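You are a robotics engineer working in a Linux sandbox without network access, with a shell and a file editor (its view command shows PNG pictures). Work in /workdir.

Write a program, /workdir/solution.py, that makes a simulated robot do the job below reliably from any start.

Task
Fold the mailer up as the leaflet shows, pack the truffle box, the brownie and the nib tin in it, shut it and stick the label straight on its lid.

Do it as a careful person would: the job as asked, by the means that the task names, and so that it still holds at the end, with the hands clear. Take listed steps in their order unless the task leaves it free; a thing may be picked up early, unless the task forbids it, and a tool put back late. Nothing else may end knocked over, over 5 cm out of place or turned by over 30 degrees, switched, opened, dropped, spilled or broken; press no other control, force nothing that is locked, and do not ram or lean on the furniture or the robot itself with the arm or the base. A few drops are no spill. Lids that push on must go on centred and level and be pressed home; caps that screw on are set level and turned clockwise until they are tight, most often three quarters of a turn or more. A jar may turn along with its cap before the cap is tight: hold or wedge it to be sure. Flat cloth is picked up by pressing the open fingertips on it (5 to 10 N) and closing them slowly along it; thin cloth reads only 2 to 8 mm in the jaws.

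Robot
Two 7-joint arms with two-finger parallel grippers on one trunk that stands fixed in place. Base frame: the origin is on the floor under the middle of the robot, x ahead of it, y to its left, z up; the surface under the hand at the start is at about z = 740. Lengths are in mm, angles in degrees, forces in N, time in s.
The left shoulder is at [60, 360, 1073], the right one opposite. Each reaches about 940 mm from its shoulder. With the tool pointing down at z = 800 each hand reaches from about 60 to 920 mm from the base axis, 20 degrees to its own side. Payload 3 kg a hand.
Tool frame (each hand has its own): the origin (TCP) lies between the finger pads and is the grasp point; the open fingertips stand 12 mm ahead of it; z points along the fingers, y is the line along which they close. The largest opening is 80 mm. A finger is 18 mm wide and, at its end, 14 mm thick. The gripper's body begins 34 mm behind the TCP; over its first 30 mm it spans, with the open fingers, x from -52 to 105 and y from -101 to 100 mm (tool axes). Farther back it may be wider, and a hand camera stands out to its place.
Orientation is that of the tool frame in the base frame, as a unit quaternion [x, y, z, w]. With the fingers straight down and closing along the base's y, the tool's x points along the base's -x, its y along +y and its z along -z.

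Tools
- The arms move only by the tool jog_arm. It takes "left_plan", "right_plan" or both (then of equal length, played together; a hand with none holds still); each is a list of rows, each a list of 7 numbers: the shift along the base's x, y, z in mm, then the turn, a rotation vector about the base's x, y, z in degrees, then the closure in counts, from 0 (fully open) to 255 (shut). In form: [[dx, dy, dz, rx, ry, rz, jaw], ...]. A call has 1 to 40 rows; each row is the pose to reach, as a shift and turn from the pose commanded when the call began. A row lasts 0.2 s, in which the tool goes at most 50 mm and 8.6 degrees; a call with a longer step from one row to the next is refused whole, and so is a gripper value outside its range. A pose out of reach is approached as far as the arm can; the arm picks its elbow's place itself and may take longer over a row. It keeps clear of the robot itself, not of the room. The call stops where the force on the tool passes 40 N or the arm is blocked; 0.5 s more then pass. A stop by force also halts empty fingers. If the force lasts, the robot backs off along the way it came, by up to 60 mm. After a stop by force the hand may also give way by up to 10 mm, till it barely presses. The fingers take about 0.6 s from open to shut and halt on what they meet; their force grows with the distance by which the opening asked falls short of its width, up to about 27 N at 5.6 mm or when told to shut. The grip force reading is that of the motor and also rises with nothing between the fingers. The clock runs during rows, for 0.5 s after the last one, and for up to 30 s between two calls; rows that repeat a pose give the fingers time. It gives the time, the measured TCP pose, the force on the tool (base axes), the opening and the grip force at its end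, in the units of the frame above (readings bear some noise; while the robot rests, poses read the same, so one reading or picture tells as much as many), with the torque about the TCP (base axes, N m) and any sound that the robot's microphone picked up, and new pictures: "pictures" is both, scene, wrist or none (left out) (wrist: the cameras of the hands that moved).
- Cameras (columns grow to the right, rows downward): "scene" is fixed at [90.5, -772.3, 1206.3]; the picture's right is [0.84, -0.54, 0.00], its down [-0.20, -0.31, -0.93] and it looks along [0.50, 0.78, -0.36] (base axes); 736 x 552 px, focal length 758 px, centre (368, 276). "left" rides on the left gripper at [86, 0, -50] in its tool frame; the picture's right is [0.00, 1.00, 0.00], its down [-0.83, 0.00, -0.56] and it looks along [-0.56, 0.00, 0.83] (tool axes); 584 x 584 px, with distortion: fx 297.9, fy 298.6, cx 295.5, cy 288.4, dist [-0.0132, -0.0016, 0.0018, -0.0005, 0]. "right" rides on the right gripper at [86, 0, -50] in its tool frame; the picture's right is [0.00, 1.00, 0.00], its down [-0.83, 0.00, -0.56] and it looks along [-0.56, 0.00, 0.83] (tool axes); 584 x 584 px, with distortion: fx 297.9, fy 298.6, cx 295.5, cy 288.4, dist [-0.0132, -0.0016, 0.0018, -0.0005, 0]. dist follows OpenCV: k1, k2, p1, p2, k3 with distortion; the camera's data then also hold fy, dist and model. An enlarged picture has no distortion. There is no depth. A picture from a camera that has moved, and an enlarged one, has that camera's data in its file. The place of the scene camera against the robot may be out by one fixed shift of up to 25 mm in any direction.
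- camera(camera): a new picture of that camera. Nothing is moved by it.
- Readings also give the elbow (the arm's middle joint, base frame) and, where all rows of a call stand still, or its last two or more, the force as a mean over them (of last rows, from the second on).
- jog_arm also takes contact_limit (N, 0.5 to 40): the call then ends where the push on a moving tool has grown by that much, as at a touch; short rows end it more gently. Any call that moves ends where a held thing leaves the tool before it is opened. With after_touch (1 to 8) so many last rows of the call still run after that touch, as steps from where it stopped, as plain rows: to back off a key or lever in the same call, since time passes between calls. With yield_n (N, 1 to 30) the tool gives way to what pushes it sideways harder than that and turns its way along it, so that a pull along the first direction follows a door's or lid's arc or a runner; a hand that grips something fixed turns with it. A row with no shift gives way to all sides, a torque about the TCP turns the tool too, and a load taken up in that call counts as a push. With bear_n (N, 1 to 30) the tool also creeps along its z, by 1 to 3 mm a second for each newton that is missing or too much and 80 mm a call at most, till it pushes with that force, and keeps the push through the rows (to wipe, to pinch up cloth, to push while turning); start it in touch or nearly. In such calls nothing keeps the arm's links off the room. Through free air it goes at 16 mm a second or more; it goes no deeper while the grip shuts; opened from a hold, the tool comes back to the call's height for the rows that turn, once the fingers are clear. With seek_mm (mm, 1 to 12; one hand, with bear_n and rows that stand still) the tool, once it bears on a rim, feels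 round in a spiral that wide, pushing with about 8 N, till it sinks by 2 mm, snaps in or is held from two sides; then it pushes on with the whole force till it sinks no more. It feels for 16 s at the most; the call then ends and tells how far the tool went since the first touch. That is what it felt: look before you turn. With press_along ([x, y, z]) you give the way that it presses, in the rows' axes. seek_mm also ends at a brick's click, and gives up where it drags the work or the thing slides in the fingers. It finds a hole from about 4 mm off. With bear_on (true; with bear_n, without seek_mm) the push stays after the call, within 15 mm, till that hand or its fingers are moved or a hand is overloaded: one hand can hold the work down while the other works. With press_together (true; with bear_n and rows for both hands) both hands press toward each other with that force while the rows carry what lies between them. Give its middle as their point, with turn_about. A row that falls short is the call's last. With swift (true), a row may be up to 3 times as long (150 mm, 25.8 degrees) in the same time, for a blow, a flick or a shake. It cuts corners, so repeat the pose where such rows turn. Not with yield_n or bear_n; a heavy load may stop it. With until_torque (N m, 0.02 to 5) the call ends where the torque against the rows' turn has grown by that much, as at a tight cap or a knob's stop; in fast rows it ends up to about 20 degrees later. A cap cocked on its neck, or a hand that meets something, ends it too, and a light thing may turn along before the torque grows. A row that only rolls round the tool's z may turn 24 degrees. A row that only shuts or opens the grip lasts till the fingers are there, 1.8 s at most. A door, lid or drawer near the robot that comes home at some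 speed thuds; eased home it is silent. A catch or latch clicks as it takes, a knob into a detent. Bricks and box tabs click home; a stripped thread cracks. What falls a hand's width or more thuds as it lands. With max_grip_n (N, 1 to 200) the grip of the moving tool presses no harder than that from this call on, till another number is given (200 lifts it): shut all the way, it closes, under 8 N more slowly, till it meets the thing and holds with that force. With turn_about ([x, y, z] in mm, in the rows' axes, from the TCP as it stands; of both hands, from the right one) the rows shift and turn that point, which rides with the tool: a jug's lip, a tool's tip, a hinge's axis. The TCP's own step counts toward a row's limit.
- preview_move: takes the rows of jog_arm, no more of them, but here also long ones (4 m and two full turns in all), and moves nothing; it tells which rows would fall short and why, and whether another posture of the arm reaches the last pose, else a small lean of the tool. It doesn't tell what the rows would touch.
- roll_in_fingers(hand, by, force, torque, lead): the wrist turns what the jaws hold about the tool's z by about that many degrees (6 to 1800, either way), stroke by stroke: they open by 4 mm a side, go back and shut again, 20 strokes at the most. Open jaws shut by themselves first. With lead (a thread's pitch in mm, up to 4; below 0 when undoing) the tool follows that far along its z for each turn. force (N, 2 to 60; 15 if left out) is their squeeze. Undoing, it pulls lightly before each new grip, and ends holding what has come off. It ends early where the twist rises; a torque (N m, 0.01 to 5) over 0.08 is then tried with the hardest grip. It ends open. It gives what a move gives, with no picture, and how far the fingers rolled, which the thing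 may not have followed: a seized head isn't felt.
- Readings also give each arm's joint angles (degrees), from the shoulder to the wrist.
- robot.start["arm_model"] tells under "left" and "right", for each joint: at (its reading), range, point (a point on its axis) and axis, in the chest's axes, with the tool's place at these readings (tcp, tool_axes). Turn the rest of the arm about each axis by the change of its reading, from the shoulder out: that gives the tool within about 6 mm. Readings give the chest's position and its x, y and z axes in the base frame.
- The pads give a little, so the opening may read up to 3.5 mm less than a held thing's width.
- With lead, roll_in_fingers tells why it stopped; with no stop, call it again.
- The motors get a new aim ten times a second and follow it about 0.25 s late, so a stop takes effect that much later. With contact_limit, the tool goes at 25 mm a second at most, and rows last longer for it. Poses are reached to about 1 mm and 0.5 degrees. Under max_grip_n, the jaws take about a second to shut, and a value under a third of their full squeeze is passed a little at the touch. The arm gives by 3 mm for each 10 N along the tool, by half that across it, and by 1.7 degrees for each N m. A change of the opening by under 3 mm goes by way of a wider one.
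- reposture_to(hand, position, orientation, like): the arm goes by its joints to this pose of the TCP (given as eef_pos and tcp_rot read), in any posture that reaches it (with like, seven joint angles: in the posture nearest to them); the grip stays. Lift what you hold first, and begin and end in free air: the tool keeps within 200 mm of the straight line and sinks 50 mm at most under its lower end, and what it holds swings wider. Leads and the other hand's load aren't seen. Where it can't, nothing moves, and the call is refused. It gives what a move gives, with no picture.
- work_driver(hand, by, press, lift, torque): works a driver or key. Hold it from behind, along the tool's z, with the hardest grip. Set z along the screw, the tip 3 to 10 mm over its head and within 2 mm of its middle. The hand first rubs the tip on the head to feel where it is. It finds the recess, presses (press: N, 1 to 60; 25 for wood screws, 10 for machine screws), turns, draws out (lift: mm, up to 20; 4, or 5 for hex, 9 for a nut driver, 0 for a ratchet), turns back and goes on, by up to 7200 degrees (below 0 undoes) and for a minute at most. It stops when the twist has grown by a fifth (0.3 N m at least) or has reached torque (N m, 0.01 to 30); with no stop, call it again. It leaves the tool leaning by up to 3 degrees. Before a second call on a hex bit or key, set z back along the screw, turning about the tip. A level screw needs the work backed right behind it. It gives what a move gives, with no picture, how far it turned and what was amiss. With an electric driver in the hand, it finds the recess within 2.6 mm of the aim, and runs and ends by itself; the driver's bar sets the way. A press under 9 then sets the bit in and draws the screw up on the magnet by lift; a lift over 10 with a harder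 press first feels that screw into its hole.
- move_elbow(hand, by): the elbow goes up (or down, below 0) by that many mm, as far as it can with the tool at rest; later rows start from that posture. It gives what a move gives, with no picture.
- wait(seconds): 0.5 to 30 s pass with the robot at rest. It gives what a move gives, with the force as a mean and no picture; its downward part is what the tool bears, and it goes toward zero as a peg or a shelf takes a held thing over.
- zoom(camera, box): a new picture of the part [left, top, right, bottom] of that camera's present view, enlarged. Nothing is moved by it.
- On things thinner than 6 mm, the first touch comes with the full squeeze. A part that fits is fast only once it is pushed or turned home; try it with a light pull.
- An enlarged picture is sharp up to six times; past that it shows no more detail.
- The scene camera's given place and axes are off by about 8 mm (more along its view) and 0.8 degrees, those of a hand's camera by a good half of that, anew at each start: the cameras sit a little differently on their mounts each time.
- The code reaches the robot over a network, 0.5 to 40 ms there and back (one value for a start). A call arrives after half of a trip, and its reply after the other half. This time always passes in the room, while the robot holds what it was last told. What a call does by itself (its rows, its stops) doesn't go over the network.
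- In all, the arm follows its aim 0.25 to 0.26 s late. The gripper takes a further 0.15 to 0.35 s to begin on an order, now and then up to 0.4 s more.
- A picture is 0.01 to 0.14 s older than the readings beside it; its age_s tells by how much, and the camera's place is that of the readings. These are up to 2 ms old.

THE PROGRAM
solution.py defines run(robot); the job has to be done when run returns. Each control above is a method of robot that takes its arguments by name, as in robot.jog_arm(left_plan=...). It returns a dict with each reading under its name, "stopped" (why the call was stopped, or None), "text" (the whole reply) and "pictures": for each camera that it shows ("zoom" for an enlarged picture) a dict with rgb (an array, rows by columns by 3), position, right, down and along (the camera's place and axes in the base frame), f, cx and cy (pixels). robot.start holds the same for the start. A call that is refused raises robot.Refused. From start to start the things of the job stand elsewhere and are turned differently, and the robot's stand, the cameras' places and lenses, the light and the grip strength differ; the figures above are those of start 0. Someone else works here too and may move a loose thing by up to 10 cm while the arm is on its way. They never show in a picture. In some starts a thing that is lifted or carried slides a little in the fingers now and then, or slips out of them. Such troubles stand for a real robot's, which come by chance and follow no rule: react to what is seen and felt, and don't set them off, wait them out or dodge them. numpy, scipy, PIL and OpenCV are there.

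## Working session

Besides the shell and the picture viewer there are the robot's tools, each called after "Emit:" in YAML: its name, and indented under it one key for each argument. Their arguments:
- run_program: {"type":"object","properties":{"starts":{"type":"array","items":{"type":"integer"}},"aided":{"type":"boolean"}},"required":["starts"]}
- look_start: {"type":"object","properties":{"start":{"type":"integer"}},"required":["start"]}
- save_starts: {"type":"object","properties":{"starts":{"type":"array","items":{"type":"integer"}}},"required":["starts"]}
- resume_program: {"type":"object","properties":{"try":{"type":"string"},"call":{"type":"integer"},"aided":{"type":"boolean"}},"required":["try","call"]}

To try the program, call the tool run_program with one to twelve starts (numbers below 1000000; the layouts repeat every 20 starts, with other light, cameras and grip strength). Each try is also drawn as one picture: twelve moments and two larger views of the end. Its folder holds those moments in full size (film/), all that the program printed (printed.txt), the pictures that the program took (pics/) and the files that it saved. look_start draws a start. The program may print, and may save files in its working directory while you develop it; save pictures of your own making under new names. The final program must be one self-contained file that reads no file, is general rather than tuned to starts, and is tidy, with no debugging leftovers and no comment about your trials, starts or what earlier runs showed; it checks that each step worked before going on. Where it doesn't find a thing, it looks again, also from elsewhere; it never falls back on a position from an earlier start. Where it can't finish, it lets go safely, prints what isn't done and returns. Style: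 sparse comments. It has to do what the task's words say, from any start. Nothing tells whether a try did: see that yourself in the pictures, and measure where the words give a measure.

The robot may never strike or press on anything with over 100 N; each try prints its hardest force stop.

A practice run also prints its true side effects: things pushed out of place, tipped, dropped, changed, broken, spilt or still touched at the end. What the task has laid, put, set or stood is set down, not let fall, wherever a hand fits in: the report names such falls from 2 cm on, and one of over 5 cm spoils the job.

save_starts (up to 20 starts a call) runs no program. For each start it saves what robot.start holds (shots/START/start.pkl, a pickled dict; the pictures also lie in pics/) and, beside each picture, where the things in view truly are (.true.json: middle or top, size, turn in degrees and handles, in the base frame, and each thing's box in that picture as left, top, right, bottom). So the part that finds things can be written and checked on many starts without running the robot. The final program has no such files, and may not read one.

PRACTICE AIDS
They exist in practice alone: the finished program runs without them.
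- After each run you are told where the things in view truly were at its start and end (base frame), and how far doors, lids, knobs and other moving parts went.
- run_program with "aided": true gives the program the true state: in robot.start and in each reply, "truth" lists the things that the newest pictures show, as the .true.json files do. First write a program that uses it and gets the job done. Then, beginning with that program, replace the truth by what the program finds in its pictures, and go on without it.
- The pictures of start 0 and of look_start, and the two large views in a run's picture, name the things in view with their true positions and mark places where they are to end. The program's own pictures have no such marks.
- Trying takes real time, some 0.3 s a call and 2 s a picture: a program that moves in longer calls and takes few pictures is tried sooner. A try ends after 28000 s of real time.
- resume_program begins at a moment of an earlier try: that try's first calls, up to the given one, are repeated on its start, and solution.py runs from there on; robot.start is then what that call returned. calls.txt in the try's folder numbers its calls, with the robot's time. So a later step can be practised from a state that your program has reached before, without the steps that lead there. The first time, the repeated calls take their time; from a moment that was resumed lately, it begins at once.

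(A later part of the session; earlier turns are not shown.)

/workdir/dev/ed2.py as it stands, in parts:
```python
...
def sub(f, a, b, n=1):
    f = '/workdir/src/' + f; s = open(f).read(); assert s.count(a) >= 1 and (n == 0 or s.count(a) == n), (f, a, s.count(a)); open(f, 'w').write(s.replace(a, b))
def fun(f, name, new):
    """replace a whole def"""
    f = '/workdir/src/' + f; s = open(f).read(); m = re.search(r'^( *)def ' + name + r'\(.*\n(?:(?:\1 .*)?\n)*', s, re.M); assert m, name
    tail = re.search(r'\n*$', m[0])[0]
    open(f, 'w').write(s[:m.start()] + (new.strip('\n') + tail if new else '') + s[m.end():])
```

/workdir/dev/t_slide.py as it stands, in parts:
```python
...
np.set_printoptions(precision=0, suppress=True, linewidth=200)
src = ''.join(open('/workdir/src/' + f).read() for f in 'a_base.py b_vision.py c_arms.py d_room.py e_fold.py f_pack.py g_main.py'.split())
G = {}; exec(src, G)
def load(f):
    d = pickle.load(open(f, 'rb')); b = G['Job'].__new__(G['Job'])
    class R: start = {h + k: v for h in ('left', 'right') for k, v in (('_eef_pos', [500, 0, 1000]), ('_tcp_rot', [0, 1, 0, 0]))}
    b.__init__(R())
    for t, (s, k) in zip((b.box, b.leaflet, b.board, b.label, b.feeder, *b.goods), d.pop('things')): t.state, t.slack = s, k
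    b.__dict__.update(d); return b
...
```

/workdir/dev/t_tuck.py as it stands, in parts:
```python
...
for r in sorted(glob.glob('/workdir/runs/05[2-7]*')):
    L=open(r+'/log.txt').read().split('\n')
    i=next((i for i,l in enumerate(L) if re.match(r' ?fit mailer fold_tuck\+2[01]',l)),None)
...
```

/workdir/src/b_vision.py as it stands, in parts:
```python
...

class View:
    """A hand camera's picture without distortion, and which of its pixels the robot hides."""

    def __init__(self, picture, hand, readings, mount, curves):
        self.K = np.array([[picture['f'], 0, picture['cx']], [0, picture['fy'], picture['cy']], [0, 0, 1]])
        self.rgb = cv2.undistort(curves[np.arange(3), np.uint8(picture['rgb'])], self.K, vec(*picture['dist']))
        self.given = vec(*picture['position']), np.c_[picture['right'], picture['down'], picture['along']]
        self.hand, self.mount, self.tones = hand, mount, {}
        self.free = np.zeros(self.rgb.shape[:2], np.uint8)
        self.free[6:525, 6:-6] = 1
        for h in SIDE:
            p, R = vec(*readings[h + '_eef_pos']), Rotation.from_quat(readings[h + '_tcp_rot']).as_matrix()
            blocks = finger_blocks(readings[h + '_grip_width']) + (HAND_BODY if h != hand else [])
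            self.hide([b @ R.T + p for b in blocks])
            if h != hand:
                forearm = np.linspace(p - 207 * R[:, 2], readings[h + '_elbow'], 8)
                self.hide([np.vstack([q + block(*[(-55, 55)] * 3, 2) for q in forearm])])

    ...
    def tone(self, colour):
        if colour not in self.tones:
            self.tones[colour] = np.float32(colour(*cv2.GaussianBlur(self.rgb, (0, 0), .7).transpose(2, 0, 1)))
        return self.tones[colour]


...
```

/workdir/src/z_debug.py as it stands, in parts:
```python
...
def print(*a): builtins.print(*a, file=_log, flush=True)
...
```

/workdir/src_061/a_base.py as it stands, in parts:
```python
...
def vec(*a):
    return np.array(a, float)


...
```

View /tmp/m.png

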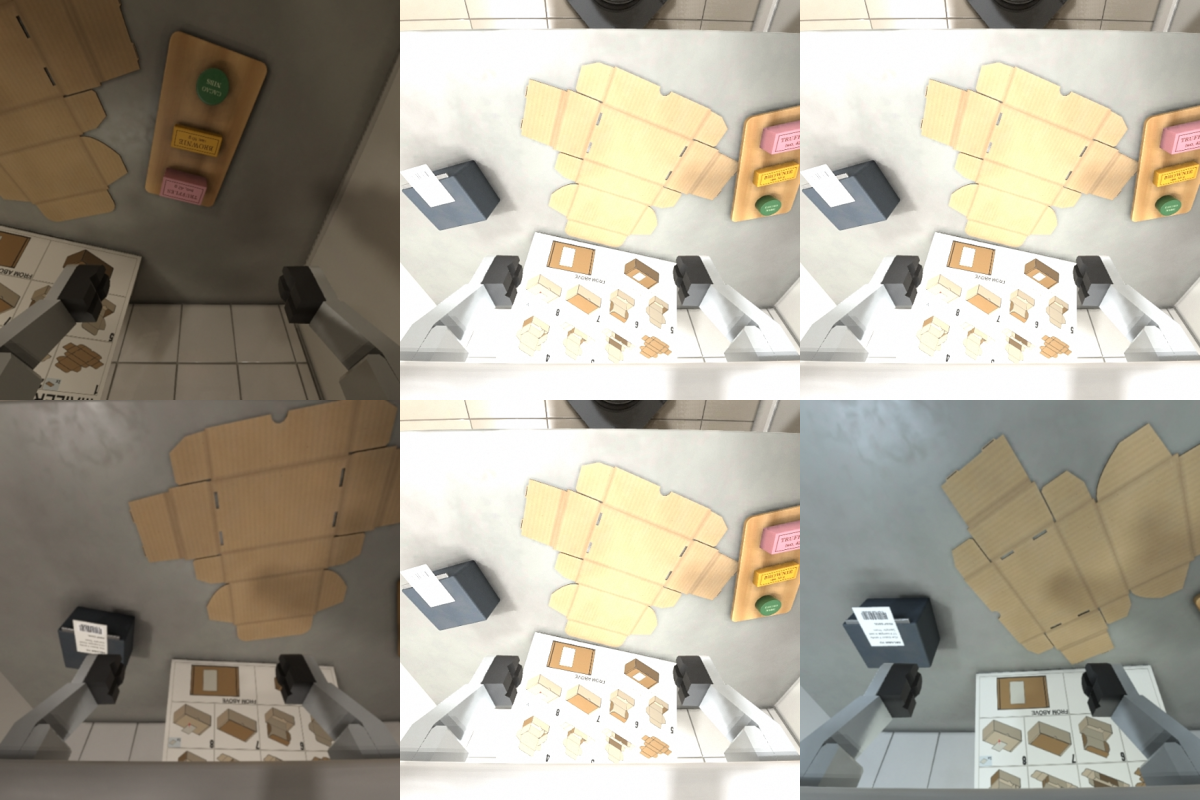

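```bash
cd /workdir; cat L S; grep -n "STOP" runs/06[0-2]*/log.txt runs/05[6-9]*/log.txt | cut -c1-170 | sed 's/runs\///; s/\/log.txt//' | head -50; grep -n -B6 -A22 "roll_wall+10.*STOP" runs/062_start269/log.txt | cut -c1-200 | head -60
```

```text
#!/bin/bash
# L run pattern-from pattern-to : condensed log
sed -n "/$2/,/$3/p" runs/$1/log.txt | grep -vE '^\[[0-9]+\] [a-z_]+\+[0-9]+( \([lr]\[[^]]*\]\))? [lr]( [lr])?( \([lr]\[[^]]*\]\))?$' | sed -E 's/fit mailer//; s/^\[//; s/ +/ /g; s/stopped in row/row/; s/the force on the tool passed its limit at 40 N \(the readings are from after the/F40/; s/Trouble while trying to/TROUBLE/' | cut -c1-${4:-150}
#!/bin/bash
# S run-number : summary of troubles
for d in runs/$1_start*; do echo "## $d"; grep -E 'Trouble|Could not|END|!!STOP|!!SHORT|!!WOUND|!!ELBOW|askew|LEAN|cut short|Error' $d/log.txt | sed -E 's/^\[//; s/ +/ /g; s/stopped in row/row/; s/the force on the tool passed its limit at 40 N \(the readings are from after the.*/F40/; s/Trouble while trying to/TROUBLE/; s/; the commanded pose.*//' | cut -c1-${2:-170} | head -${3:-14}; done
060_start231:47:[44] fold_front+21 l !!STOP stopped in row 2 (left hand): the force on the tool passed its limit at 40 N (the readings are from after the [58
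060_start231:60:[52] park+8 lF=[-1 -2 1] r !!STOP stopped in row 4 (left hand): the arm was blocked (arm near the other arm); the commanded pose is now the m
060_start237:242:[234] pick_up+17 l w=23.4 box[676 410 770 -75 0] !!STOP stopped in row 4 (left hand): the held thing left the tool; the commanded pose is no
060_start237:289:[277] set_down+3 l w=24.9 r tin[457 153 751 5 0] !!STOP stopped in row 16 (left hand): the held thing left the tool; the commanded pose is n
060_start237:437:[425] stick_label+22 r maile[454 56 741 7 0] brown[457 64 752 6 0] box[450 110 761 7 0] tin[460 13 754 11 0] label[459 56 802 -5 2] !!STOP s
061_start245:40:[37] lift_front+21 (l[-1 -1 0]) r Fro=-0 !!STOP stopped in row 3 (left hand): the force on the tool passed its limit at 40 N (the readings ar
061_start245:57:[55] lift_front+21 (l[-1 -1 1]) r Fro=0 !!STOP stopped in row 2 (left hand): the force on the tool passed its limit at 40 N (the readings are
061_start254:270:[263] pick_up+12 l !!STOP stopped in row 4 (left hand): the force on the tool changed by as much as was asked; the commanded pose now li [46
061_start254:290:[280] pick_up+12 l !!STOP stopped in row 4 (left hand): the force on the tool changed by as much as was asked; the commanded pose now li [46
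061_start254:308:[296] pick_up+12 l !!STOP stopped in row 4 (left hand): the force on the tool changed by as much as was asked; the commanded pose now li [46
061_start254:326:[312] pick_up+12 l !!STOP stopped in row 4 (left hand): the force on the tool changed by as much as was asked; the commanded pose now li [46
061_start254:344:[328] pick_up+12 l !!STOP stopped in row 4 (left hand): the force on the tool changed by as much as was asked; the commanded pose now li [46
062_start262:72:[71] raise_lid+12 l !!STOP stopped in row 2 (left hand): the force on the tool passed its limit at 40 N (the readings are from after the [417
062_start262:241:[234] set_down+14 l w=39.4 box[465 32 765 175 12] !!STOP stopped in row 15 (left hand): the force on the tool changed by as much as was aske
062_start262:287:[278] put_down+2 l w=44.8 tin[658 343 763 -91 0] !!STOP stopped in row 6 (left hand): the force on the tool changed by as much as was asked;
062_start269:204:[195] roll_wall+10 (l[1 -1 1]) r rOut=43 rTop=8 rInn=8 maile[462 103 742 5 0] !!STOP stopped in row 6 (left hand): the force on the tool pas
062_start269:213:[204] seat_tabs+13 (l[0 0 -2]) r w=24.8 !!STOP stopped in row 1 (left hand): the force on the tool passed its limit at 40 N (the readings ar
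062_start269:215:[206] seat_tabs+13 lF=[1 -1 -2] w=2.6 !!STOP stopped in row 1 (left hand): the force on the tool passed its limit at 40 N (the readings are 
062_start269:217:[208] seat_tabs+13 lF=[0 0 5] w=2.6 !!STOP stopped in row 3 (left hand): the force on the tool passed its limit at 40 N (the readings are fr
062_start269:219:[210] seat_tabs+13 l w=2.6 !!STOP stopped in row 2 (left hand): the force on the tool passed its limit at 40 N (the readings are from after 
062_start274:42:[40] lift_front+21 (l[-1 0 1]) rF=[-2 2 0] Fro=6 maile[404 -16 741 -1 0] !!STOP stopped in row 3 (left hand): the force on the tool passed it
062_start274:278:[270] put_down+2 l w=44.2 tin[357 411 763 -12 0] !!STOP stopped in row 6 (left hand): the force on the tool changed by as much as was asked;
056_start165:41:[39] lift_front+21 (l[1 1 1]) r Fro=4 maile[413 -50 741 7 0] !!STOP stopped in row 3 (left hand): the force on the tool passed its limit at 4
056_start165:283:[271] set_down+16 l w=39.6 box[384 -14 778 -1 0] !!STOP stopped in row 13 (left hand): the force on the tool changed by as much as was asked
056_start165:289:[276] park+3 l w=39.6 r box[396 136 1014 88 54] !!LEAN the left forearm leant on something, up to 49 N !!STOP stopped in row 23 (left hand):
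056_start165:296:[282] set_down+16 l w=39.6 box[383 -15 779 -1 0] !!STOP stopped in row 13 (left hand): the force on the tool changed by as much as was asked
056_start165:302:[287] park+3 l w=39.6 r box[395 107 1013 75 44] !!LEAN the left forearm leant on something, up to 80 N !!STOP stopped in row 20 (left hand):
056_start165:309:[293] set_down+16 l w=39.6 box[383 -14 779 -1 0] !!STOP stopped in row 13 (left hand): the force on the tool changed by as much as was asked
056_start165:315:[298] park+3 l w=39.6 r box[394 90 1014 67 38] !!LEAN the left forearm leant on something, up to 46 N !!STOP stopped in row 18 (left hand): 
056_start165:322:[304] set_down+16 l w=39.6 box[383 -15 778 -1 1] !!STOP stopped in row 13 (left hand): the force on the tool changed by as much as was asked
056_start165:328:[309] park+3 l w=39.6 r box[393 81 1015 62 36] !!LEAN the left forearm leant on something, up to 28 N !!STOP stopped in row 17 (left hand): 
056_start165:333:[312] put_back+5 l w=39.6 box[597 240 770 -106 0] !!STOP stopped in row 11 (left hand): the force on the tool changed by as much as was aske
056_start184:56:[56] lift_front+21 (l[0 1 6]) r Bac=3 maile[479 -22 745 10 3] !!STOP stopped in row 3 (left hand): the force on the tool passed its limit at 
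056_start189:41:[38] lift_front+21 (l[0 1 2]) r Fro=4 maile[400 -44 741 7 0] !!STOP stopped in row 3 (left hand): the force on the tool passed its limit at 4
056_start189:60:[56] lift_front+21 (l[0 1 1]) r Fro=7 maile[406 -44 742 7 0] !!STOP stopped in row 2 (left hand): the force on the tool passed its limit at 4
056_start189:73:[70] lift_front+15 (l[0 -1 3]) r !!STOP stopped in row 5 (right hand): the force on the tool passed its limit at 40 N (the readings are from 
056_start189:316:[310] set_down+16 l w=44.5 tin[420 12 774 -179 0] !!STOP stopped in row 12 (left hand): the force on the tool changed by as much as was aske
056_start192:62:[61] fold_front+21 l !!STOP stopped in row 2 (left hand): the force on the tool passed its limit at 40 N (the readings are from after the [44
056_start192:261:[251] set_down+16 l w=28.3 brown[345 49 805 -2 0] !!STOP stopped in row 5 (left hand): the force on the tool changed by as much as was asked
056_start192:267:[256] park+3 l w=28.3 r brown[354 98 1017 19 13] !!LEAN the left forearm leant on something, up to 28 N !!STOP stopped in row 9 (left hand):
056_start192:275:[262] set_down+16 l w=28.3 brown[342 49 805 -3 0] !!STOP stopped in row 5 (left hand): the force on the tool changed by as much as was asked
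056_start192:311:[296] set_down+16 l w=39.3 box[338 3 779 -8 0] !!STOP stopped in row 12 (left hand): the force on the tool changed by as much as was asked; 
056_start192:324:[309] set_down+16 l w=39.3 box[338 1 779 -8 0] !!STOP stopped in row 13 (left hand): the force on the tool changed by as much as was asked; 
056_start192:337:[322] set_down+16 l w=39.3 box[338 2 778 -8 0] !!STOP stopped in row 13 (left hand): the force on the tool changed by as much as was asked; 
056_start192:352:[336] set_down+16 l w=39.3 box[338 1 778 -9 0] !!STOP stopped in row 12 (left hand): the force on the tool changed by as much as was asked; 
056_start192:363:[346] put_back+5 l w=39.3 box[537 453 770 -11 0] !!STOP stopped in row 11 (left hand): the force on the tool changed by as much as was asked
057_start201:348:[318] set_down+3 l w=29.6 r tin[671 352 763 124 0] !!STOP stopped in row 4 (left hand): the held thing left the tool; the commanded pose is 
057_start201:399:[360] take_hold+10 lF=[-2 0 4] w=49.6 !!STOP stopped in row 4 (left hand): the force on the tool passed its limit at 40 N (the readings are 
057_start201:423:[378] take_hold+10 l w=52.6 !!STOP stopped in row 4 (left hand): the force on the tool passed its limit at 40 N (the readings are from after
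057_start207:18:[16] unwind+2 reposture_to !!LEAN the left forearm leant on something, up to 31 N !!STOP stopped (left hand): the arm was blocked; the comman
198-[189] raise_flap+21 l w=3.0
199-[190] raise_flap+21 lF=[0 1 5] w=3.0
200-[191] raise_flap+23 (l[-3 1 16]) r rOut=76
201-[192] raise_flap+24 (l[2 0 8]) r rTop=1 rInn=1
202- fit mailer raise_flap+27 0.93/142 [462. 101. 4.] err[-0.5 0.7 0.2] rbEar=90/96 rOut=35/76
203-[194] roll_wall+7 (l[0 0 16]) r rOut=33
204:[195] roll_wall+10 (l[1 -1 1]) r rOut=43 rTop=8 rInn=8 maile[462 103 742 5 0] !!STOP stopped in row 6 (left hand): the force on the tool passed its limit at 40 N (the readings are from after the [
205-[196] roll_wall+10 lF=[-2 4 4] w=3.0
206-[197] roll_wall+10 lF=[-4 5 17] w=3.0
207-[198] roll_wall+10 (l[-10 6 34]) r rOut=81 rTop=11
208-[199] roll_wall+11 (l[2 -2 4]) rF=[-1 0 3] rOut=90 rTop=72 rInn=16
209-[200] roll_wall+12 (l[-7 4 23]) r rTop=98 rInn=42
210-[201] seat_tabs+5 (l[3 -3 4]) rF=[-4 -1 10] w=8.9 rbEar=90 rTop=72 rInn=108
211-[202] seat_tabs+7 (l[1 1 7]) rF=[0 2 6] w=9.6 rfEar=90 rTop=81 rInn=99 ~heard: click, click
212-[203] seat_tabs+9 (l[0 1 4]) rF=[-3 0 21] w=9.5 rTop=90 rInn=90
213-[204] seat_tabs+13 (l[0 0 -2]) r w=24.8 !!STOP stopped in row 1 (left hand): the force on the tool passed its limit at 40 N (the readings are from after the [464. 6. 770.] [37. 31. 4. 126. -7. 22.
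214-[205] seat_tabs+13 lF=[-10 4 27] w=2.6
215-[206] seat_tabs+13 lF=[1 -1 -2] w=2.6 !!STOP stopped in row 1 (left hand): the force on the tool passed its limit at 40 N (the readings are from after the [400. 160. 784.] [-14. 23. 47. 154. 61. -
216-[207] seat_tabs+13 l w=2.6
217-[208] seat_tabs+13 lF=[0 0 5] w=2.6 !!STOP stopped in row 3 (left hand): the force on the tool passed its limit at 40 N (the readings are from after the [400. 161. 784.] [-15. 23. 47. 154. 61. -2.
218-[209] seat_tabs+13 l w=2.6
219-[210] seat_tabs+13 l w=2.6 !!STOP stopped in row 2 (left hand): the force on the tool passed its limit at 40 N (the readings are from after the [400. 161. 784.] [-15. 23. 47. 154. 61. -2. -118.]
220-[211] seat_tabs+13 (l[1 0 -1]) r w=15.8
221-[212] seat_tabs+15 (l[1 0 -2]) rF=[-6 -5 22] w=15.8
222-[213] seat_tabs+23 (l[1 0 -1]) r
223-   place [474   0  -5] edge 282 wall 604.0 card 105 hand (157, 6) reach 314 491 shun 26
224-[214] carry+6 l w=2.6 r maile[475 3 743 -5 1]
225-[215] release+2 l
226-[216] release+3 l
```

```bash
cd /workdir/dev; python3 - <<'E'
from ed2 import *
sub('b_vision.py', '''        self.rgb = cv2.undistort(curves[np.arange(3), np.uint8(picture['rgb'])], self.K, vec(*picture['dist']))
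''', '''        self.rgb = cv2.undistort(unclipped(curves[np.arange(3), np.uint8(picture['rgb'])]), self.K, vec(*picture['dist']))
''')
sub('b_vision.py', '''class View:
''', '''def unclipped(rgb):
    """Where red is overexposed, it is guessed from green and blue as on card."""
    r, g, b = rgb.transpose(2, 0, 1)
    return np.dstack([r + np.clip((r - 243) / 8, 0, 1) * np.maximum(g + .8 * (g - b) - r, 0), g, b])


class View:
''')
E
cat > t_wb4.py <<'E'
from t_slide import *
import cv2
out=[]
for s,h in ((9,'right'),(9,'left'),(1,'left')):
    st=pickle.load(open(f'/workdir/shots/{s}/start.pkl','rb')); p=st['pictures'][h]
    v=G['View'](p,h,st,np.zeros(6),G['white_balance'](p)); print(p['rgb'].dtype,v.rgb.dtype,G['white_balance'](p)[:,200])
    out.append(np.hstack([np.uint8(np.clip(v.rgb,0,255))[...,::-1]]+[np.dstack([np.uint8(np.clip(v.tone(G[c]),0,1)*255)]*3) for c in ('brown','white','paper')]))
cv2.imwrite('/tmp/m.png',cv2.resize(np.vstack(out),None,fx=.5,fy=.5,interpolation=cv2.INTER_AREA))
E
python3 t_wb4.py; grep -n "camera\|pictures" mock2.py | head
```

```text
uint8 float32 [204. 200. 197.]
uint8 float32 [197. 200. 205.]
uint8 float32 [177. 200. 227.]
```

View /tmp/m.png

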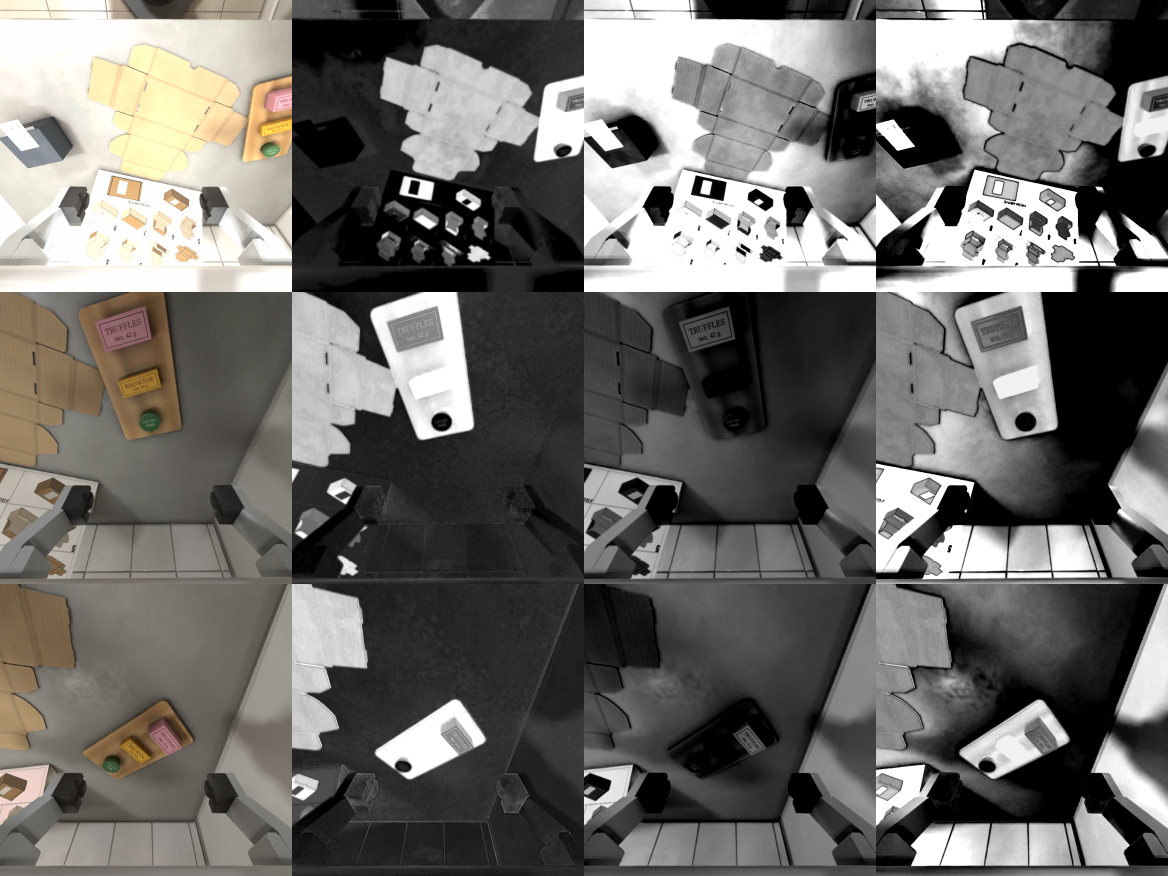

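```bash
cd /workdir/dev; python3 - <<'E'
from ed2 import *
fun('b_vision.py','white','''
def white(r, g, b):
    grey = np.minimum(np.minimum(r, g), b)
    table = min(np.median(grey), 238)
    return np.interp(grey, [.25 * table, table, 250], [-.2, .3, 1.2])
''')
E
timeout 200 python3 mock2.py 14 | tail -3; cd ..; ./mk; python3 -c "import solution"
```

```text
295 stick_label+16 {'hands': 10}
Done.
 314 calls 621 s 2 lifts
```

Emit:
run_program:
  starts: [9,260,105,1]
  aided: true

```text
start 9: the program ran to its end; ended at 680 s after 406 calls; force stops 2, the hardest at 40 N; side effects: none; picture: runs/064_start9/film.png
truly, at the start (base frame, mm): mailer middle [471.0, 13.0, 742.0], turned -110.0 degrees; truffle box middle [433.0, 288.0, 770.0], turned 14.0 degrees; mailer inside top [475.0, 12.0, 743.0], turned -110.0 degrees; brownie middle [515.0, 308.0, 761.0], turned 17.0 degrees; nib tin middle [595.0, 327.0, 763.0], turned 104.0 degrees; label middle [517.0, -383.0, 815.0], turned -75.0 degrees; small beech board middle [515.0, 308.0, 746.0], turned 104.0 degrees; mailer left inner wall middle [538.0, 197.0, 742.0], turned to -0.0 degrees (shut 90.0, open 0.0); mailer left wall top middle [527.0, 166.0, 742.0], turned to -0.0 degrees (shut 90.0, open 0.0); mailer left outer wall middle [515.0, 134.0, 742.0], turned to 0.0 degrees (shut 90.0, open 0.0); mailer left front ear middle [432.0, 155.0, 741.0], turned to -0.0 degrees (shut 90.0, open 0.0); mailer right outer wall middle [427.0, -108.0, 742.0], turned to -0.0 degrees (shut 90.0, open 0.0); mailer right front ear middle [349.0, -70.0, 741.0], turned to 0.0 degrees (shut 90.0, open 0.0); mailer right wall top middle [415.0, -140.0, 742.0], turned to -0.0 degrees (shut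 90.0, open 0.0); mailer left back ear middle [593.0, 96.0, 742.0], turned to 0.0 degrees (shut 90.0, open 0.0); mailer front wall middle [390.0, 43.0, 741.0], turned to 0.0 degrees (shut 90.0, open 0.0)
truly, at the end (base frame, mm): label middle [445.0, 49.0, 802.0], turned -96.0 degrees; mailer left wall top middle [456.0, 167.0, 803.0], turned to 88.5 degrees (shut 90.0, open 0.0); mailer right wall top middle [438.0, -23.0, 802.0], turned to 91.5 degrees (shut 90.0, open 0.0); small beech board middle [515.0, 308.0, 746.0], turned 104.0 degrees; mailer right outer wall middle [438.0, -26.0, 772.0], turned to 89.6 degrees (shut 90.0, open 0.0); mailer right inner wall middle [438.0, -19.0, 772.0], turned to 87.8 degrees (shut 90.0, open 0.0); mailer left outer wall middle [456.0, 170.0, 772.0], turned to 89.5 degrees (shut 90.0, open 0.0); mailer right front ear middle [406.0, -20.0, 771.0], turned to 89.5 degrees (shut 90.0, open 0.0); mailer right lid wing middle [440.0, -13.0, 778.0], turned to 94.9 degrees (shut 90.0, open 0.0); mailer left front ear middle [424.0, 170.0, 771.0], turned to 89.6 degrees (shut 90.0, open 0.0); mailer left lid wing middle [456.0, 157.0, 778.0], turned to 93.6 degrees (shut 90.0, open 0.0); mailer left inner wall middle [456.0, 163.0, 773.0], turned to 90.9 degrees (shut 90.0, open 0.0); label feeder middle [558.0, -372.0, 777.0], turned -75.0 degrees; mailer lid middle [448.0, 72.0, 800.0], turned to 91.3 degrees (shut 90.0, open 0.0); mailer front wall middle [390.0, 77.0, 772.0], turned to 88.7 degrees (shut 90.0, open 0.0); mailer tuck flap middle [393.0, 77.0, 771.0], turned to 88.3 degrees (shut 90.0, open 0.0)
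truly, parts that move: mailer left inner wall turns from 90 (shut) to 0 (open) degrees: -0 at the start, -0.1 to 109.7 on the way, 90.9 at the end; mailer left wall top turns from 90 (shut) to 0 (open) degrees: -0 at the start, -0.4 to 92.9 on the way, 88.5 at the end; mailer left outer wall turns from 90 (shut) to 0 (open) degrees: 0 at the start, -0.1 to 90.4 on the way, 89.5 at the end; mailer left front ear turns from 90 (shut) to 0 (open) degrees: -0 at the start, -4.3 to 172 on the way, 89.6 at the end; mailer right outer wall turns from 90 (shut) to 0 (open) degrees: -0 at the start, -0 to 90.5 on the way, 89.6 at the end; mailer right front ear turns from 90 (shut) to 0 (open) degrees: 0 at the start, -4.3 to 172 on the way, 89.5 at the end; mailer right wall top turns from 90 (shut) to 0 (open) degrees: -0 at the start, -0.1 to 97.6 on the way, 91.5 at the end; mailer left back ear turns from 90 (shut) to 0 (open) degrees: 0 at the start, -35 to 172 on the way, 89.9 at the end

start 260: the program ran to its end; ended at 701 s after 429 calls; force stops 2, the hardest at 40 N; side effects: none; picture: runs/064_start260/film.png
truly, at the start (base frame, mm): mailer middle [365.0, -91.0, 741.0], turned -89.0 degrees; truffle box middle [608.0, 319.0, 770.0], turned -20.0 degrees; mailer inside top [369.0, -91.0, 743.0], turned -89.0 degrees; brownie middle [687.0, 290.0, 761.0], turned -17.0 degrees; nib tin middle [765.0, 262.0, 763.0], turned 70.0 degrees; label middle [544.0, -389.0, 815.0], turned -118.0 degrees; small beech board middle [687.0, 290.0, 746.0], turned 70.0 degrees; mailer right lid wing middle [540.0, -197.0, 741.0], turned to 0.0 degrees (shut 90.0, open 0.0); mailer leaflet middle [797.0, -147.0, 873.0], turned -86.0 degrees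; mailer lid middle [537.0, -88.0, 741.0], turned to -0.0 degrees (shut 90.0, open 0.0); mailer right back ear middle [453.0, -209.0, 741.0], turned to 0.0 degrees (shut 90.0, open 0.0); mailer tuck flap middle [619.0, -86.0, 741.0], turned to -0.0 degrees (shut 90.0, open 0.0); mailer left lid wing middle [536.0, 22.0, 741.0], turned to 0.0 degrees (shut 90.0, open 0.0); mailer back wall middle [452.0, -89.0, 741.0], turned to -0.0 degrees (shut 90.0, open 0.0); mailer left back ear middle [448.0, 30.0, 741.0], turned to 0.0 degrees (shut 90.0, open 0.0); mailer left inner wall middle [361.0, 105.0, 741.0], turned to 0.0 degrees (shut 90.0, open 0.0)
truly, at the end (base frame, mm): mailer middle [459.0, 44.0, 741.0], turned -92.0 degrees; label middle [457.0, 25.0, 802.0], turned -92.0 degrees; mailer left wall top middle [461.0, 140.0, 803.0], turned to 88.7 degrees (shut 90.0, open 0.0); mailer right wall top middle [456.0, -51.0, 803.0], turned to 89.3 degrees (shut 90.0, open 0.0); mailer right outer wall middle [456.0, -54.0, 772.0], turned to 89.5 degrees (shut 90.0, open 0.0); mailer left outer wall middle [461.0, 143.0, 772.0], turned to 89.5 degrees (shut 90.0, open 0.0); mailer right front ear middle [424.0, -50.0, 771.0], turned to 89.5 degrees (shut 90.0, open 0.0); mailer right inner wall middle [456.0, -47.0, 773.0], turned to 90.1 degrees (shut 90.0, open 0.0); mailer left front ear middle [429.0, 140.0, 771.0], turned to 89.5 degrees (shut 90.0, open 0.0); mailer right lid wing middle [457.0, -41.0, 778.0], turned to 94.0 degrees (shut 90.0, open 0.0); mailer left lid wing middle [462.0, 130.0, 778.0], turned to 94.0 degrees (shut 90.0, open 0.0); mailer left inner wall middle [461.0, 136.0, 773.0], turned to 90.6 degrees (shut 90.0, open 0.0); label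 feeder middle [582.0, -409.0, 777.0], turned -118.0 degrees; mailer lid middle [459.0, 44.0, 800.0], turned to 91.2 degrees (shut 90.0, open 0.0); mailer front wall middle [402.0, 46.0, 772.0], turned to 88.7 degrees (shut 90.0, open 0.0); mailer tuck flap middle [405.0, 46.0, 771.0], turned to 88.3 degrees (shut 90.0, open 0.0)
truly, parts that move: mailer right lid wing turns from 90 (shut) to 0 (open) degrees: 0 at the start, -1.7 to 172 on the way, 94 at the end; mailer lid turns from 90 (shut) to 0 (open) degrees: -0 at the start, -2.9 to 91.2 on the way, 91.2 at the end; mailer right back ear turns from 90 (shut) to 0 (open) degrees: 0 at the start, -34.9 to 172 on the way, 89.5 at the end; mailer tuck flap turns from 90 (shut) to 0 (open) degrees: -0 at the start, -1.6 to 117.1 on the way, 88.3 at the end; mailer left lid wing turns from 90 (shut) to 0 (open) degrees: 0 at the start, 0 to 172 on the way, 94 at the end; mailer back wall turns from 90 (shut) to 0 (open) degrees: -0 at the start, -0 to 150 on the way, 91.2 at the end; mailer left back ear turns from 90 (shut) to 0 (open) degrees: 0 at the start, -34.9 to 172 on the way, 89.5 at the end; mailer left inner wall turns from 90 (shut) to 0 (open) degrees: 0 at the start, 0 to 110 on the way, 90.6 at the end

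start 105: the program ran to its end; ended at 642 s after 373 calls; force stops 0; side effects: none; picture: runs/064_start105/film.png
truly, at the start (base frame, mm): mailer middle [419.0, -48.0, 741.0], turned -77.0 degrees; truffle box middle [597.0, 241.0, 770.0], turned 164.0 degrees; mailer inside top [422.0, -47.0, 743.0], turned -77.0 degrees; brownie middle [515.0, 264.0, 761.0], turned 167.0 degrees; nib tin middle [436.0, 287.0, 763.0], turned -106.0 degrees; label middle [540.0, -391.0, 815.0], turned -95.0 degrees; small beech board middle [515.0, 264.0, 746.0], turned -106.0 degrees; mailer right back ear middle [529.0, -145.0, 741.0], turned to 0.0 degrees (shut 90.0, open 0.0); mailer right lid wing middle [612.0, -115.0, 741.0], turned to 0.0 degrees (shut 90.0, open 0.0); mailer left inner wall middle [374.0, 143.0, 741.0], turned to 0.0 degrees (shut 90.0, open 0.0); mailer right outer wall middle [448.0, -174.0, 741.0], turned to -0.0 degrees (shut 90.0, open 0.0); mailer right wall top middle [456.0, -207.0, 741.0], turned to 0.0 degrees (shut 90.0, open 0.0); mailer back wall middle [503.0, -28.0, 741.0], turned to -0.0 degrees (shut 90.0, open 0.0); mailer lid middle [587.0, -9.0, 741.0], turned to -0.0 degrees (shut 90.0, open 0.0); mailer left back ear middle [475.0, 88.0, 741.0], turned to 0.0 degrees (shut 90.0, open 0.0); mailer right inner wall middle [463.0, -239.0, 741.0], turned to 0.0 degrees (shut 90.0, open 0.0)
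truly, at the end (base frame, mm): label middle [457.0, 11.0, 802.0], turned -88.0 degrees; mailer left wall top middle [461.0, 131.0, 803.0], turned to 89.5 degrees (shut 90.0, open 0.0); mailer right wall top middle [456.0, -59.0, 803.0], turned to 89.4 degrees (shut 90.0, open 0.0); small beech board middle [515.0, 264.0, 746.0], turned -106.0 degrees; mailer right outer wall middle [456.0, -62.0, 772.0], turned to 89.5 degrees (shut 90.0, open 0.0); mailer left outer wall middle [461.0, 135.0, 772.0], turned to 89.5 degrees (shut 90.0, open 0.0); mailer right front ear middle [424.0, -58.0, 771.0], turned to 89.5 degrees (shut 90.0, open 0.0); mailer right inner wall middle [456.0, -55.0, 773.0], turned to 89.9 degrees (shut 90.0, open 0.0); mailer left front ear middle [429.0, 132.0, 771.0], turned to 89.5 degrees (shut 90.0, open 0.0); mailer right lid wing middle [457.0, -50.0, 778.0], turned to 92.9 degrees (shut 90.0, open 0.0); mailer left lid wing middle [461.0, 122.0, 778.0], turned to 93.9 degrees (shut 90.0, open 0.0); mailer left inner wall middle [461.0, 128.0, 773.0], turned to 89.8 degrees (shut 90.0, open 0.0); label feeder middle [583.0, -395.0, 777.0], turned -95.0 degrees; mailer lid middle [459.0, 36.0, 800.0], turned to 91.3 degrees (shut 90.0, open 0.0); mailer front wall middle [401.0, 38.0, 772.0], turned to 89.0 degrees (shut 90.0, open 0.0); mailer tuck flap middle [404.0, 38.0, 771.0], turned to 88.3 degrees (shut 90.0, open 0.0)
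truly, parts that move: mailer right back ear turns from 90 (shut) to 0 (open) degrees: 0 at the start, -33.8 to 172 on the way, 89.5 at the end; mailer right lid wing turns from 90 (shut) to 0 (open) degrees: 0 at the start, -1.7 to 172 on the way, 92.9 at the end; mailer left inner wall turns from 90 (shut) to 0 (open) degrees: 0 at the start, 0 to 109.9 on the way, 89.8 at the end; mailer right outer wall turns from 90 (shut) to 0 (open) degrees: -0 at the start, -0 to 90.5 on the way, 89.5 at the end; mailer right wall top turns from 90 (shut) to 0 (open) degrees: 0 at the start, 0 to 98 on the way, 89.4 at the end; mailer back wall turns from 90 (shut) to 0 (open) degrees: -0 at the start, -0 to 149.8 on the way, 91.1 at the end; mailer lid turns from 90 (shut) to 0 (open) degrees: -0 at the start, -2.3 to 91.3 on the way, 91.3 at the end; mailer left back ear turns from 90 (shut) to 0 (open) degrees: 0 at the start, -33.8 to 172 on the way, 89.6 at the end

start 1: the program ran to its end; ended at 628 s after 373 calls; force stops 0; side effects: none; picture: runs/064_start1/film.png
truly, at the start (base frame, mm): mailer middle [353.0, 95.0, 741.0], turned -98.0 degrees; truffle box middle [574.0, 489.0, 770.0], turned -54.0 degrees; mailer inside top [357.0, 95.0, 743.0], turned -98.0 degrees; brownie middle [623.0, 421.0, 761.0], turned -51.0 degrees; nib tin middle [672.0, 354.0, 763.0], turned 36.0 degrees; label middle [501.0, -352.0, 815.0], turned -70.0 degrees; mailer right lid wing middle [510.0, -37.0, 741.0], turned to 0.0 degrees (shut 90.0, open 0.0); mailer lid middle [524.0, 72.0, 741.0], turned to -0.0 degrees (shut 90.0, open 0.0); mailer right back ear middle [422.0, -35.0, 741.0], turned to 0.0 degrees (shut 90.0, open 0.0); mailer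 back wall middle [440.0, 83.0, 741.0], turned to -0.0 degrees (shut 90.0, open 0.0); mailer tuck flap middle [605.0, 61.0, 741.0], turned to -0.0 degrees (shut 90.0, open 0.0); small beech board middle [623.0, 421.0, 746.0], turned 36.0 degrees; mailer left inner wall middle [380.0, 290.0, 741.0], turned to 0.0 degrees (shut 90.0, open 0.0); mailer right outer wall middle [336.0, -33.0, 741.0], turned to -0.0 degrees (shut 90.0, open 0.0); mailer right wall top middle [332.0, -66.0, 741.0], turned to 0.0 degrees (shut 90.0, open 0.0); mailer left lid wing middle [540.0, 180.0, 741.0], turned to 0.0 degrees (shut 90.0, open 0.0)
truly, at the end (base frame, mm): label middle [430.0, 89.0, 802.0], turned -96.0 degrees; mailer left wall top middle [442.0, 207.0, 803.0], turned to 89.9 degrees (shut 90.0, open 0.0); mailer right wall top middle [426.0, 17.0, 803.0], turned to 88.3 degrees (shut 90.0, open 0.0); mailer right outer wall middle [425.0, 14.0, 772.0], turned to 89.5 degrees (shut 90.0, open 0.0); mailer left outer wall middle [443.0, 210.0, 772.0], turned to 89.5 degrees (shut 90.0, open 0.0); mailer right inner wall middle [426.0, 21.0, 773.0], turned to 91.0 degrees (shut 90.0, open 0.0); mailer right lid wing middle [427.0, 27.0, 778.0], turned to 93.5 degrees (shut 90.0, open 0.0); mailer left front ear middle [410.0, 210.0, 772.0], turned to 89.5 degrees (shut 90.0, open 0.0); mailer right front ear middle [393.0, 20.0, 772.0], turned to 89.5 degrees (shut 90.0, open 0.0); mailer left lid wing middle [442.0, 198.0, 778.0], turned to 92.3 degrees (shut 90.0, open 0.0); mailer left inner wall middle [442.0, 203.0, 773.0], turned to 89.4 degrees (shut 90.0, open 0.0); label feeder middle [541.0, -337.0, 777.0], turned -71.0 degrees; mailer lid middle [434.0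, 112.0, 800.0], turned to 91.3 degrees (shut 90.0, open 0.0); small beech board middle [623.0, 421.0, 746.0], turned 36.0 degrees; mailer front wall middle [377.0, 117.0, 772.0], turned to 88.0 degrees (shut 90.0, open 0.0); mailer tuck flap middle [380.0, 117.0, 771.0], turned to 88.3 degrees (shut 90.0, open 0.0)
truly, parts that move: mailer right lid wing turns from 90 (shut) to 0 (open) degrees: 0 at the start, -3 to 172 on the way, 93.5 at the end; mailer lid turns from 90 (shut) to 0 (open) degrees: -0 at the start, -3.1 to 91.3 on the way, 91.3 at the end; mailer right back ear turns from 90 (shut) to 0 (open) degrees: 0 at the start, -34.1 to 172 on the way, 89.5 at the end; mailer back wall turns from 90 (shut) to 0 (open) degrees: -0 at the start, -0 to 149.9 on the way, 91.2 at the end; mailer tuck flap turns from 90 (shut) to 0 (open) degrees: -0 at the start, -1.1 to 113.1 on the way, 88.3 at the end; mailer left inner wall turns from 90 (shut) to 0 (open) degrees: 0 at the start, 0 to 109.6 on the way, 89.4 at the end; mailer right outer wall turns from 90 (shut) to 0 (open) degrees: -0 at the start, -0 to 90.5 on the way, 89.5 at the end; mailer right wall top turns from 90 (shut) to 0 (open) degrees: 0 at the start, 0 to 98.4 on the way, 88.3 at the end
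```

```bash
cd /workdir; ls runs | tail -6; ./S 064 190 14; grep -h "fit label\|fit leaflet\|fit board\|ERR" runs/064_start*/log.txt | cut -c1-120 | head -60
```

```text
062_start269
062_start274
064_start1
064_start105
064_start260
064_start9
## runs/064_start1
END t=628 bro[ 2 0 12]0 tru[ 2 55 21]-1 nib[ 1 -44 14]-54 lab[ -2 -23 62]-1 Lid=91 Tuc=88 lInn=89 rInn=91
## runs/064_start105
END t=642 bro[ 2 0 12]0 tru[ 2 56 21]-2 nib[ 0 -44 14]-16 lab[ -1 -25 62]3 Lid=91 Tuc=88 lInn=90 rInn=90
## runs/064_start260
51] lift_front+15 (l[0 0 2]) r !!STOP row 6 (right hand): F40
64] lift_front+15 (l[0 0 3]) r !!STOP row 6 (right hand): F40
END t=701 bro[ 1 -2 12]0 tru[ 4 54 21]0 nib[ 3 -44 14]-19 lab[ -1 -19 62]0 Lid=91 Tuc=88 lInn=91 rInn=90
## runs/064_start9
18] slide+19 l r maile[440 -50 741 -17 0] !!STOP row 6 (right hand): F40
Could not finish the stroke: row 6 (right hand): F40
49] lift_front+21 (l[-2 1 1]) rF=[-4 1 0] Fro=4 maile[407 -49 742 2 0] !!STOP row 3 (left hand): F40
END t=680 bro[ 4 1 12]-1 tru[ 2 57 21]-1 nib[ -2 -43 14]13 lab[ 0 -23 62]-1 Lid=91 Tuc=88 lInn=91 rInn=88
 fit board find+5 0.74/382 [623. 419. -54.] err[-0.1 -1.8 -0.1]
 fit leaflet find_leaflet+9 0.56/48 [731. -43. 11.]
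 fit label find+5 1.00/54 [501. -353. 20.] err[-0.3 -0.5 -0.4]
 fit mailer raise_lid+13 0.88/129 [408. -6. 0.] err[0.2 -3.3 0.3] !!ERR
 fit mailer take_hold+7 0.83/367 [468. -5. -5.] err[-1.6 -3.6 0.3] !!ERR
 fit label peel_label+6 0.98/54 [501. -353. 20.] err[0.3 -0.6 -0.3]
 fit mailer aim_label+5 0.76/294 [431. 109. -5.] err[-3.3 -2.8 0.2] !!ERR
 fit label aim_label+8 0.59/37 [435. 155. -1.] err[-1.4 0.6 -0.9] z27.6 tilt-38/41
 fit label smooth_label+7 0.92/108 [431. 88. -7.] err[1.2 -0.5 -0.7] z0.7 tilt-2/2
 fit board find+5 0.67/656 [515. 263. -16.] err[-0.5 -0.8 -0.1]
 fit leaflet find_leaflet+9 0.56/104 [755. -83. -18.]
 fit label find+5 0.97/94 [541. -390. -5.] err[0.5 0.8 0.4]
 fit mailer raise_lid+13 0.88/127 [382. -40. 1.] err[-0.3 -3.8 0.2] !!ERR
 fit mailer raise_lid+29 0.86/108 [382. -40. 0.] err[1.5 -3.3 0.3] !!ERR Bac=38/36
 fit label peel_label+6 0.98/54 [541. -392. -5.] err[1.5 -0.8 0.3]
 fit label aim_label+8 0.61/38 [457. 83. 1.] err[-0.6 1.6 -1.7] z27.4 tilt-38/41
 fit label smooth_label+7 0.95/108 [457. 10. 2.] err[0.2 -0.6 -0.4] z0.6 tilt-2/2
 fit mailer find+5 0.63/407 [365. -97. 1.] err[0.3 -5.8 -0.3] !!ERR
 fit board find+5 0.80/275 [687. 290. -20.] err[-0.2 0.3 0.4]
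 fit leaflet find_leaflet+9 0.78/107 [705. -156. 5.]
 fit label find+5 1.00/119 [544. -389. -28.] err[-0.1 -0. -0. ]
 fit brownie set_down+9 0.78/27 [447. -11. -5.] err[-1.4 -4.3 0.9] !!ERR z0.9 tilt2/0
 fit label peel_label+6 1.00/54 [544. -390. -28.] err[-0.1 -1. 0.1]
 fit mailer aim_label+5 0.74/287 [456. 43. -1.] err[-3.3 -1.6 0.8] !!ERR
 fit label aim_label+8 0.55/38 [457. 87. 0.] err[-0.8 0.8 -0.8] z25.4 tilt-38/41
 fit label smooth_label+7 1.00/108 [458. 25. -2.] err[0.5 -0.3 -0.1] z1.0 tilt-2/2
 fit board find+5 0.62/523 [516. 308. 13.] err[0.5 0.4 -0.6]
 fit leaflet find_leaflet+9 0.64/105 [764. -34. -17.]
 fit label find+5 0.75/80 [516. -381. 15.] err[-0.6 2.2 -0. ]
 fit mailer fold_front+7 0.18/218 [382. -42. -5.] err[-24.8 7.1 -7.2] !!ERR Fro=29/4
 fit mailer fold_front+7 0.18/218 [382. -42. -5.] err[-24.8 7.1 -7.2] !!ERR Fro=29/4
 fit truffle box set_down+9 0.83/42 [460. 53. -5.] err[3.3 1.2 -0.3] !!ERR z-1.1 tilt-1/0
 fit nib tin set_down+9 1.00/18 [456. -37. -5.] err[3.9 0.9 -0. ] !!ERR z-1.5 tilt2/0
 fit nib tin check_packed+4 0.79/24 [474. -41. -5.] err[3.2 1. -0. ] !!ERR
 fit label peel_label+6 0.98/54 [517. -381. 15.] err[0.3 2. 0. ]
 fit label aim_label+8 0.57/37 [449. 117. -1.] err[-0.4 0.5 -1.5] z26.1 tilt-38/41
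 fit label smooth_label+7 0.82/108 [446. 50. -7.] err[2.3 1. 0.3] z1.5 tilt-2/2
```

```bash
cd /workdir; rm -rf src_064; cp -r src src_064; ./mk final; python3 -m pyflakes solution.py 2>&1 | head; awk 'length > 125 {print FILENAME": "FNR": "length}' solution.py; grep -n "truth\|open(\|pickle\|OPT" solution.py; python3 - <<'E'
import ast,re
s=open('solution.py').read(); t=ast.parse(s)
names=[n.name for n in ast.walk(t) if isinstance(n,(ast.FunctionDef,ast.ClassDef))]+[x.id for n in t.body if isinstance(n,ast.Assign) for y in n.targets for x in ast.walk(y) if isinstance(x,ast.Name)]
print([n for n in names if len(re.findall(r'\b'+n+r'\b',s))<2])
E
sed -n 40,75p runs/064_start260/log.txt | cut -c1-170
```

```text
python3.13: No module named pyflakes
solution.py: 411: 131
solution.py: 609: 130
solution.py: 783: 126
solution.py: 815: 129
solution.py: 1075: 130
solution.py: 1232: 131
['run', '__call__', '__getitem__']
[38] lift_front+21 (l[6 0 22]) r Fro=5 maile[399 -33 741 -2 0]
[39] fold_front+20 (l[5 2 22]) r
[40] fold_front+21 l
[41] fold_front+6 l r
 fit mailer fold_front+7 0.90/243 [396. -33. -1.] err[-1.6 -0.1 0.6] Fro=5/5
[44] fold_front+10 l
[45] fold_front+10 lF=[0 0 5]
[46] fold_front+10 lF=[2 1 11]
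[47] fold_front+10 lF=[4 4 24]
 fit mailer fold_front+11 0.91/146 [397. -33. -1.] err[-0.8 -0.5 0.6]
[49] lift_front+14 (l[2 4 24]) r
[50] lift_front+14 (l[3 5 22]) r
[51] lift_front+15 (l[0 0 2]) r !!STOP stopped in row 6 (right hand): the force on the tool passed its limit at 40 N (the readings are from after the [269. -31. 752.] [64
[52] fold_front+20 (l[0 0 1]) r
[53] fold_front+21 l
[54] fold_front+6 l r
 fit mailer fold_front+7 0.89/245 [397. -33. -1.] err[-1.3 -0.1 0.6] Fro=5/5
[57] fold_front+10 l
[58] fold_front+10 l
[59] fold_front+10 lF=[3 2 14]
[60] fold_front+10 lF=[5 4 22]
 fit mailer fold_front+11 0.92/142 [397. -34. -1.] err[-0.8 -0.6 0.7]
[62] lift_front+14 (l[6 4 22]) r
[63] lift_front+14 (l[4 4 22]) r
[64] lift_front+15 (l[0 0 3]) r !!STOP stopped in row 6 (right hand): the force on the tool passed its limit at 40 N (the readings are from after the [271. -30. 752.] [64
[65] fold_front+20 (l[-1 0 1]) r
[66] fold_front+21 l
[67] fold_front+6 l r
 fit mailer fold_front+7 0.92/249 [397. -33. -1.] err[-1.2 -0.3 0.6] Fro=4/5
[70] fold_front+10 l
[71] fold_front+10 lF=[-1 0 6]
[72] fold_front+10 lF=[2 1 10]
[73] fold_front+10 lF=[5 2 22]
 fit mailer fold_front+11 0.92/142 [397. -34. -1.] err[-0.8 -0.6 0.6]
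[75] lift_front+14 (l[5 1 22]) r
[76] lift_front+14 (l[5 2 22]) r
```

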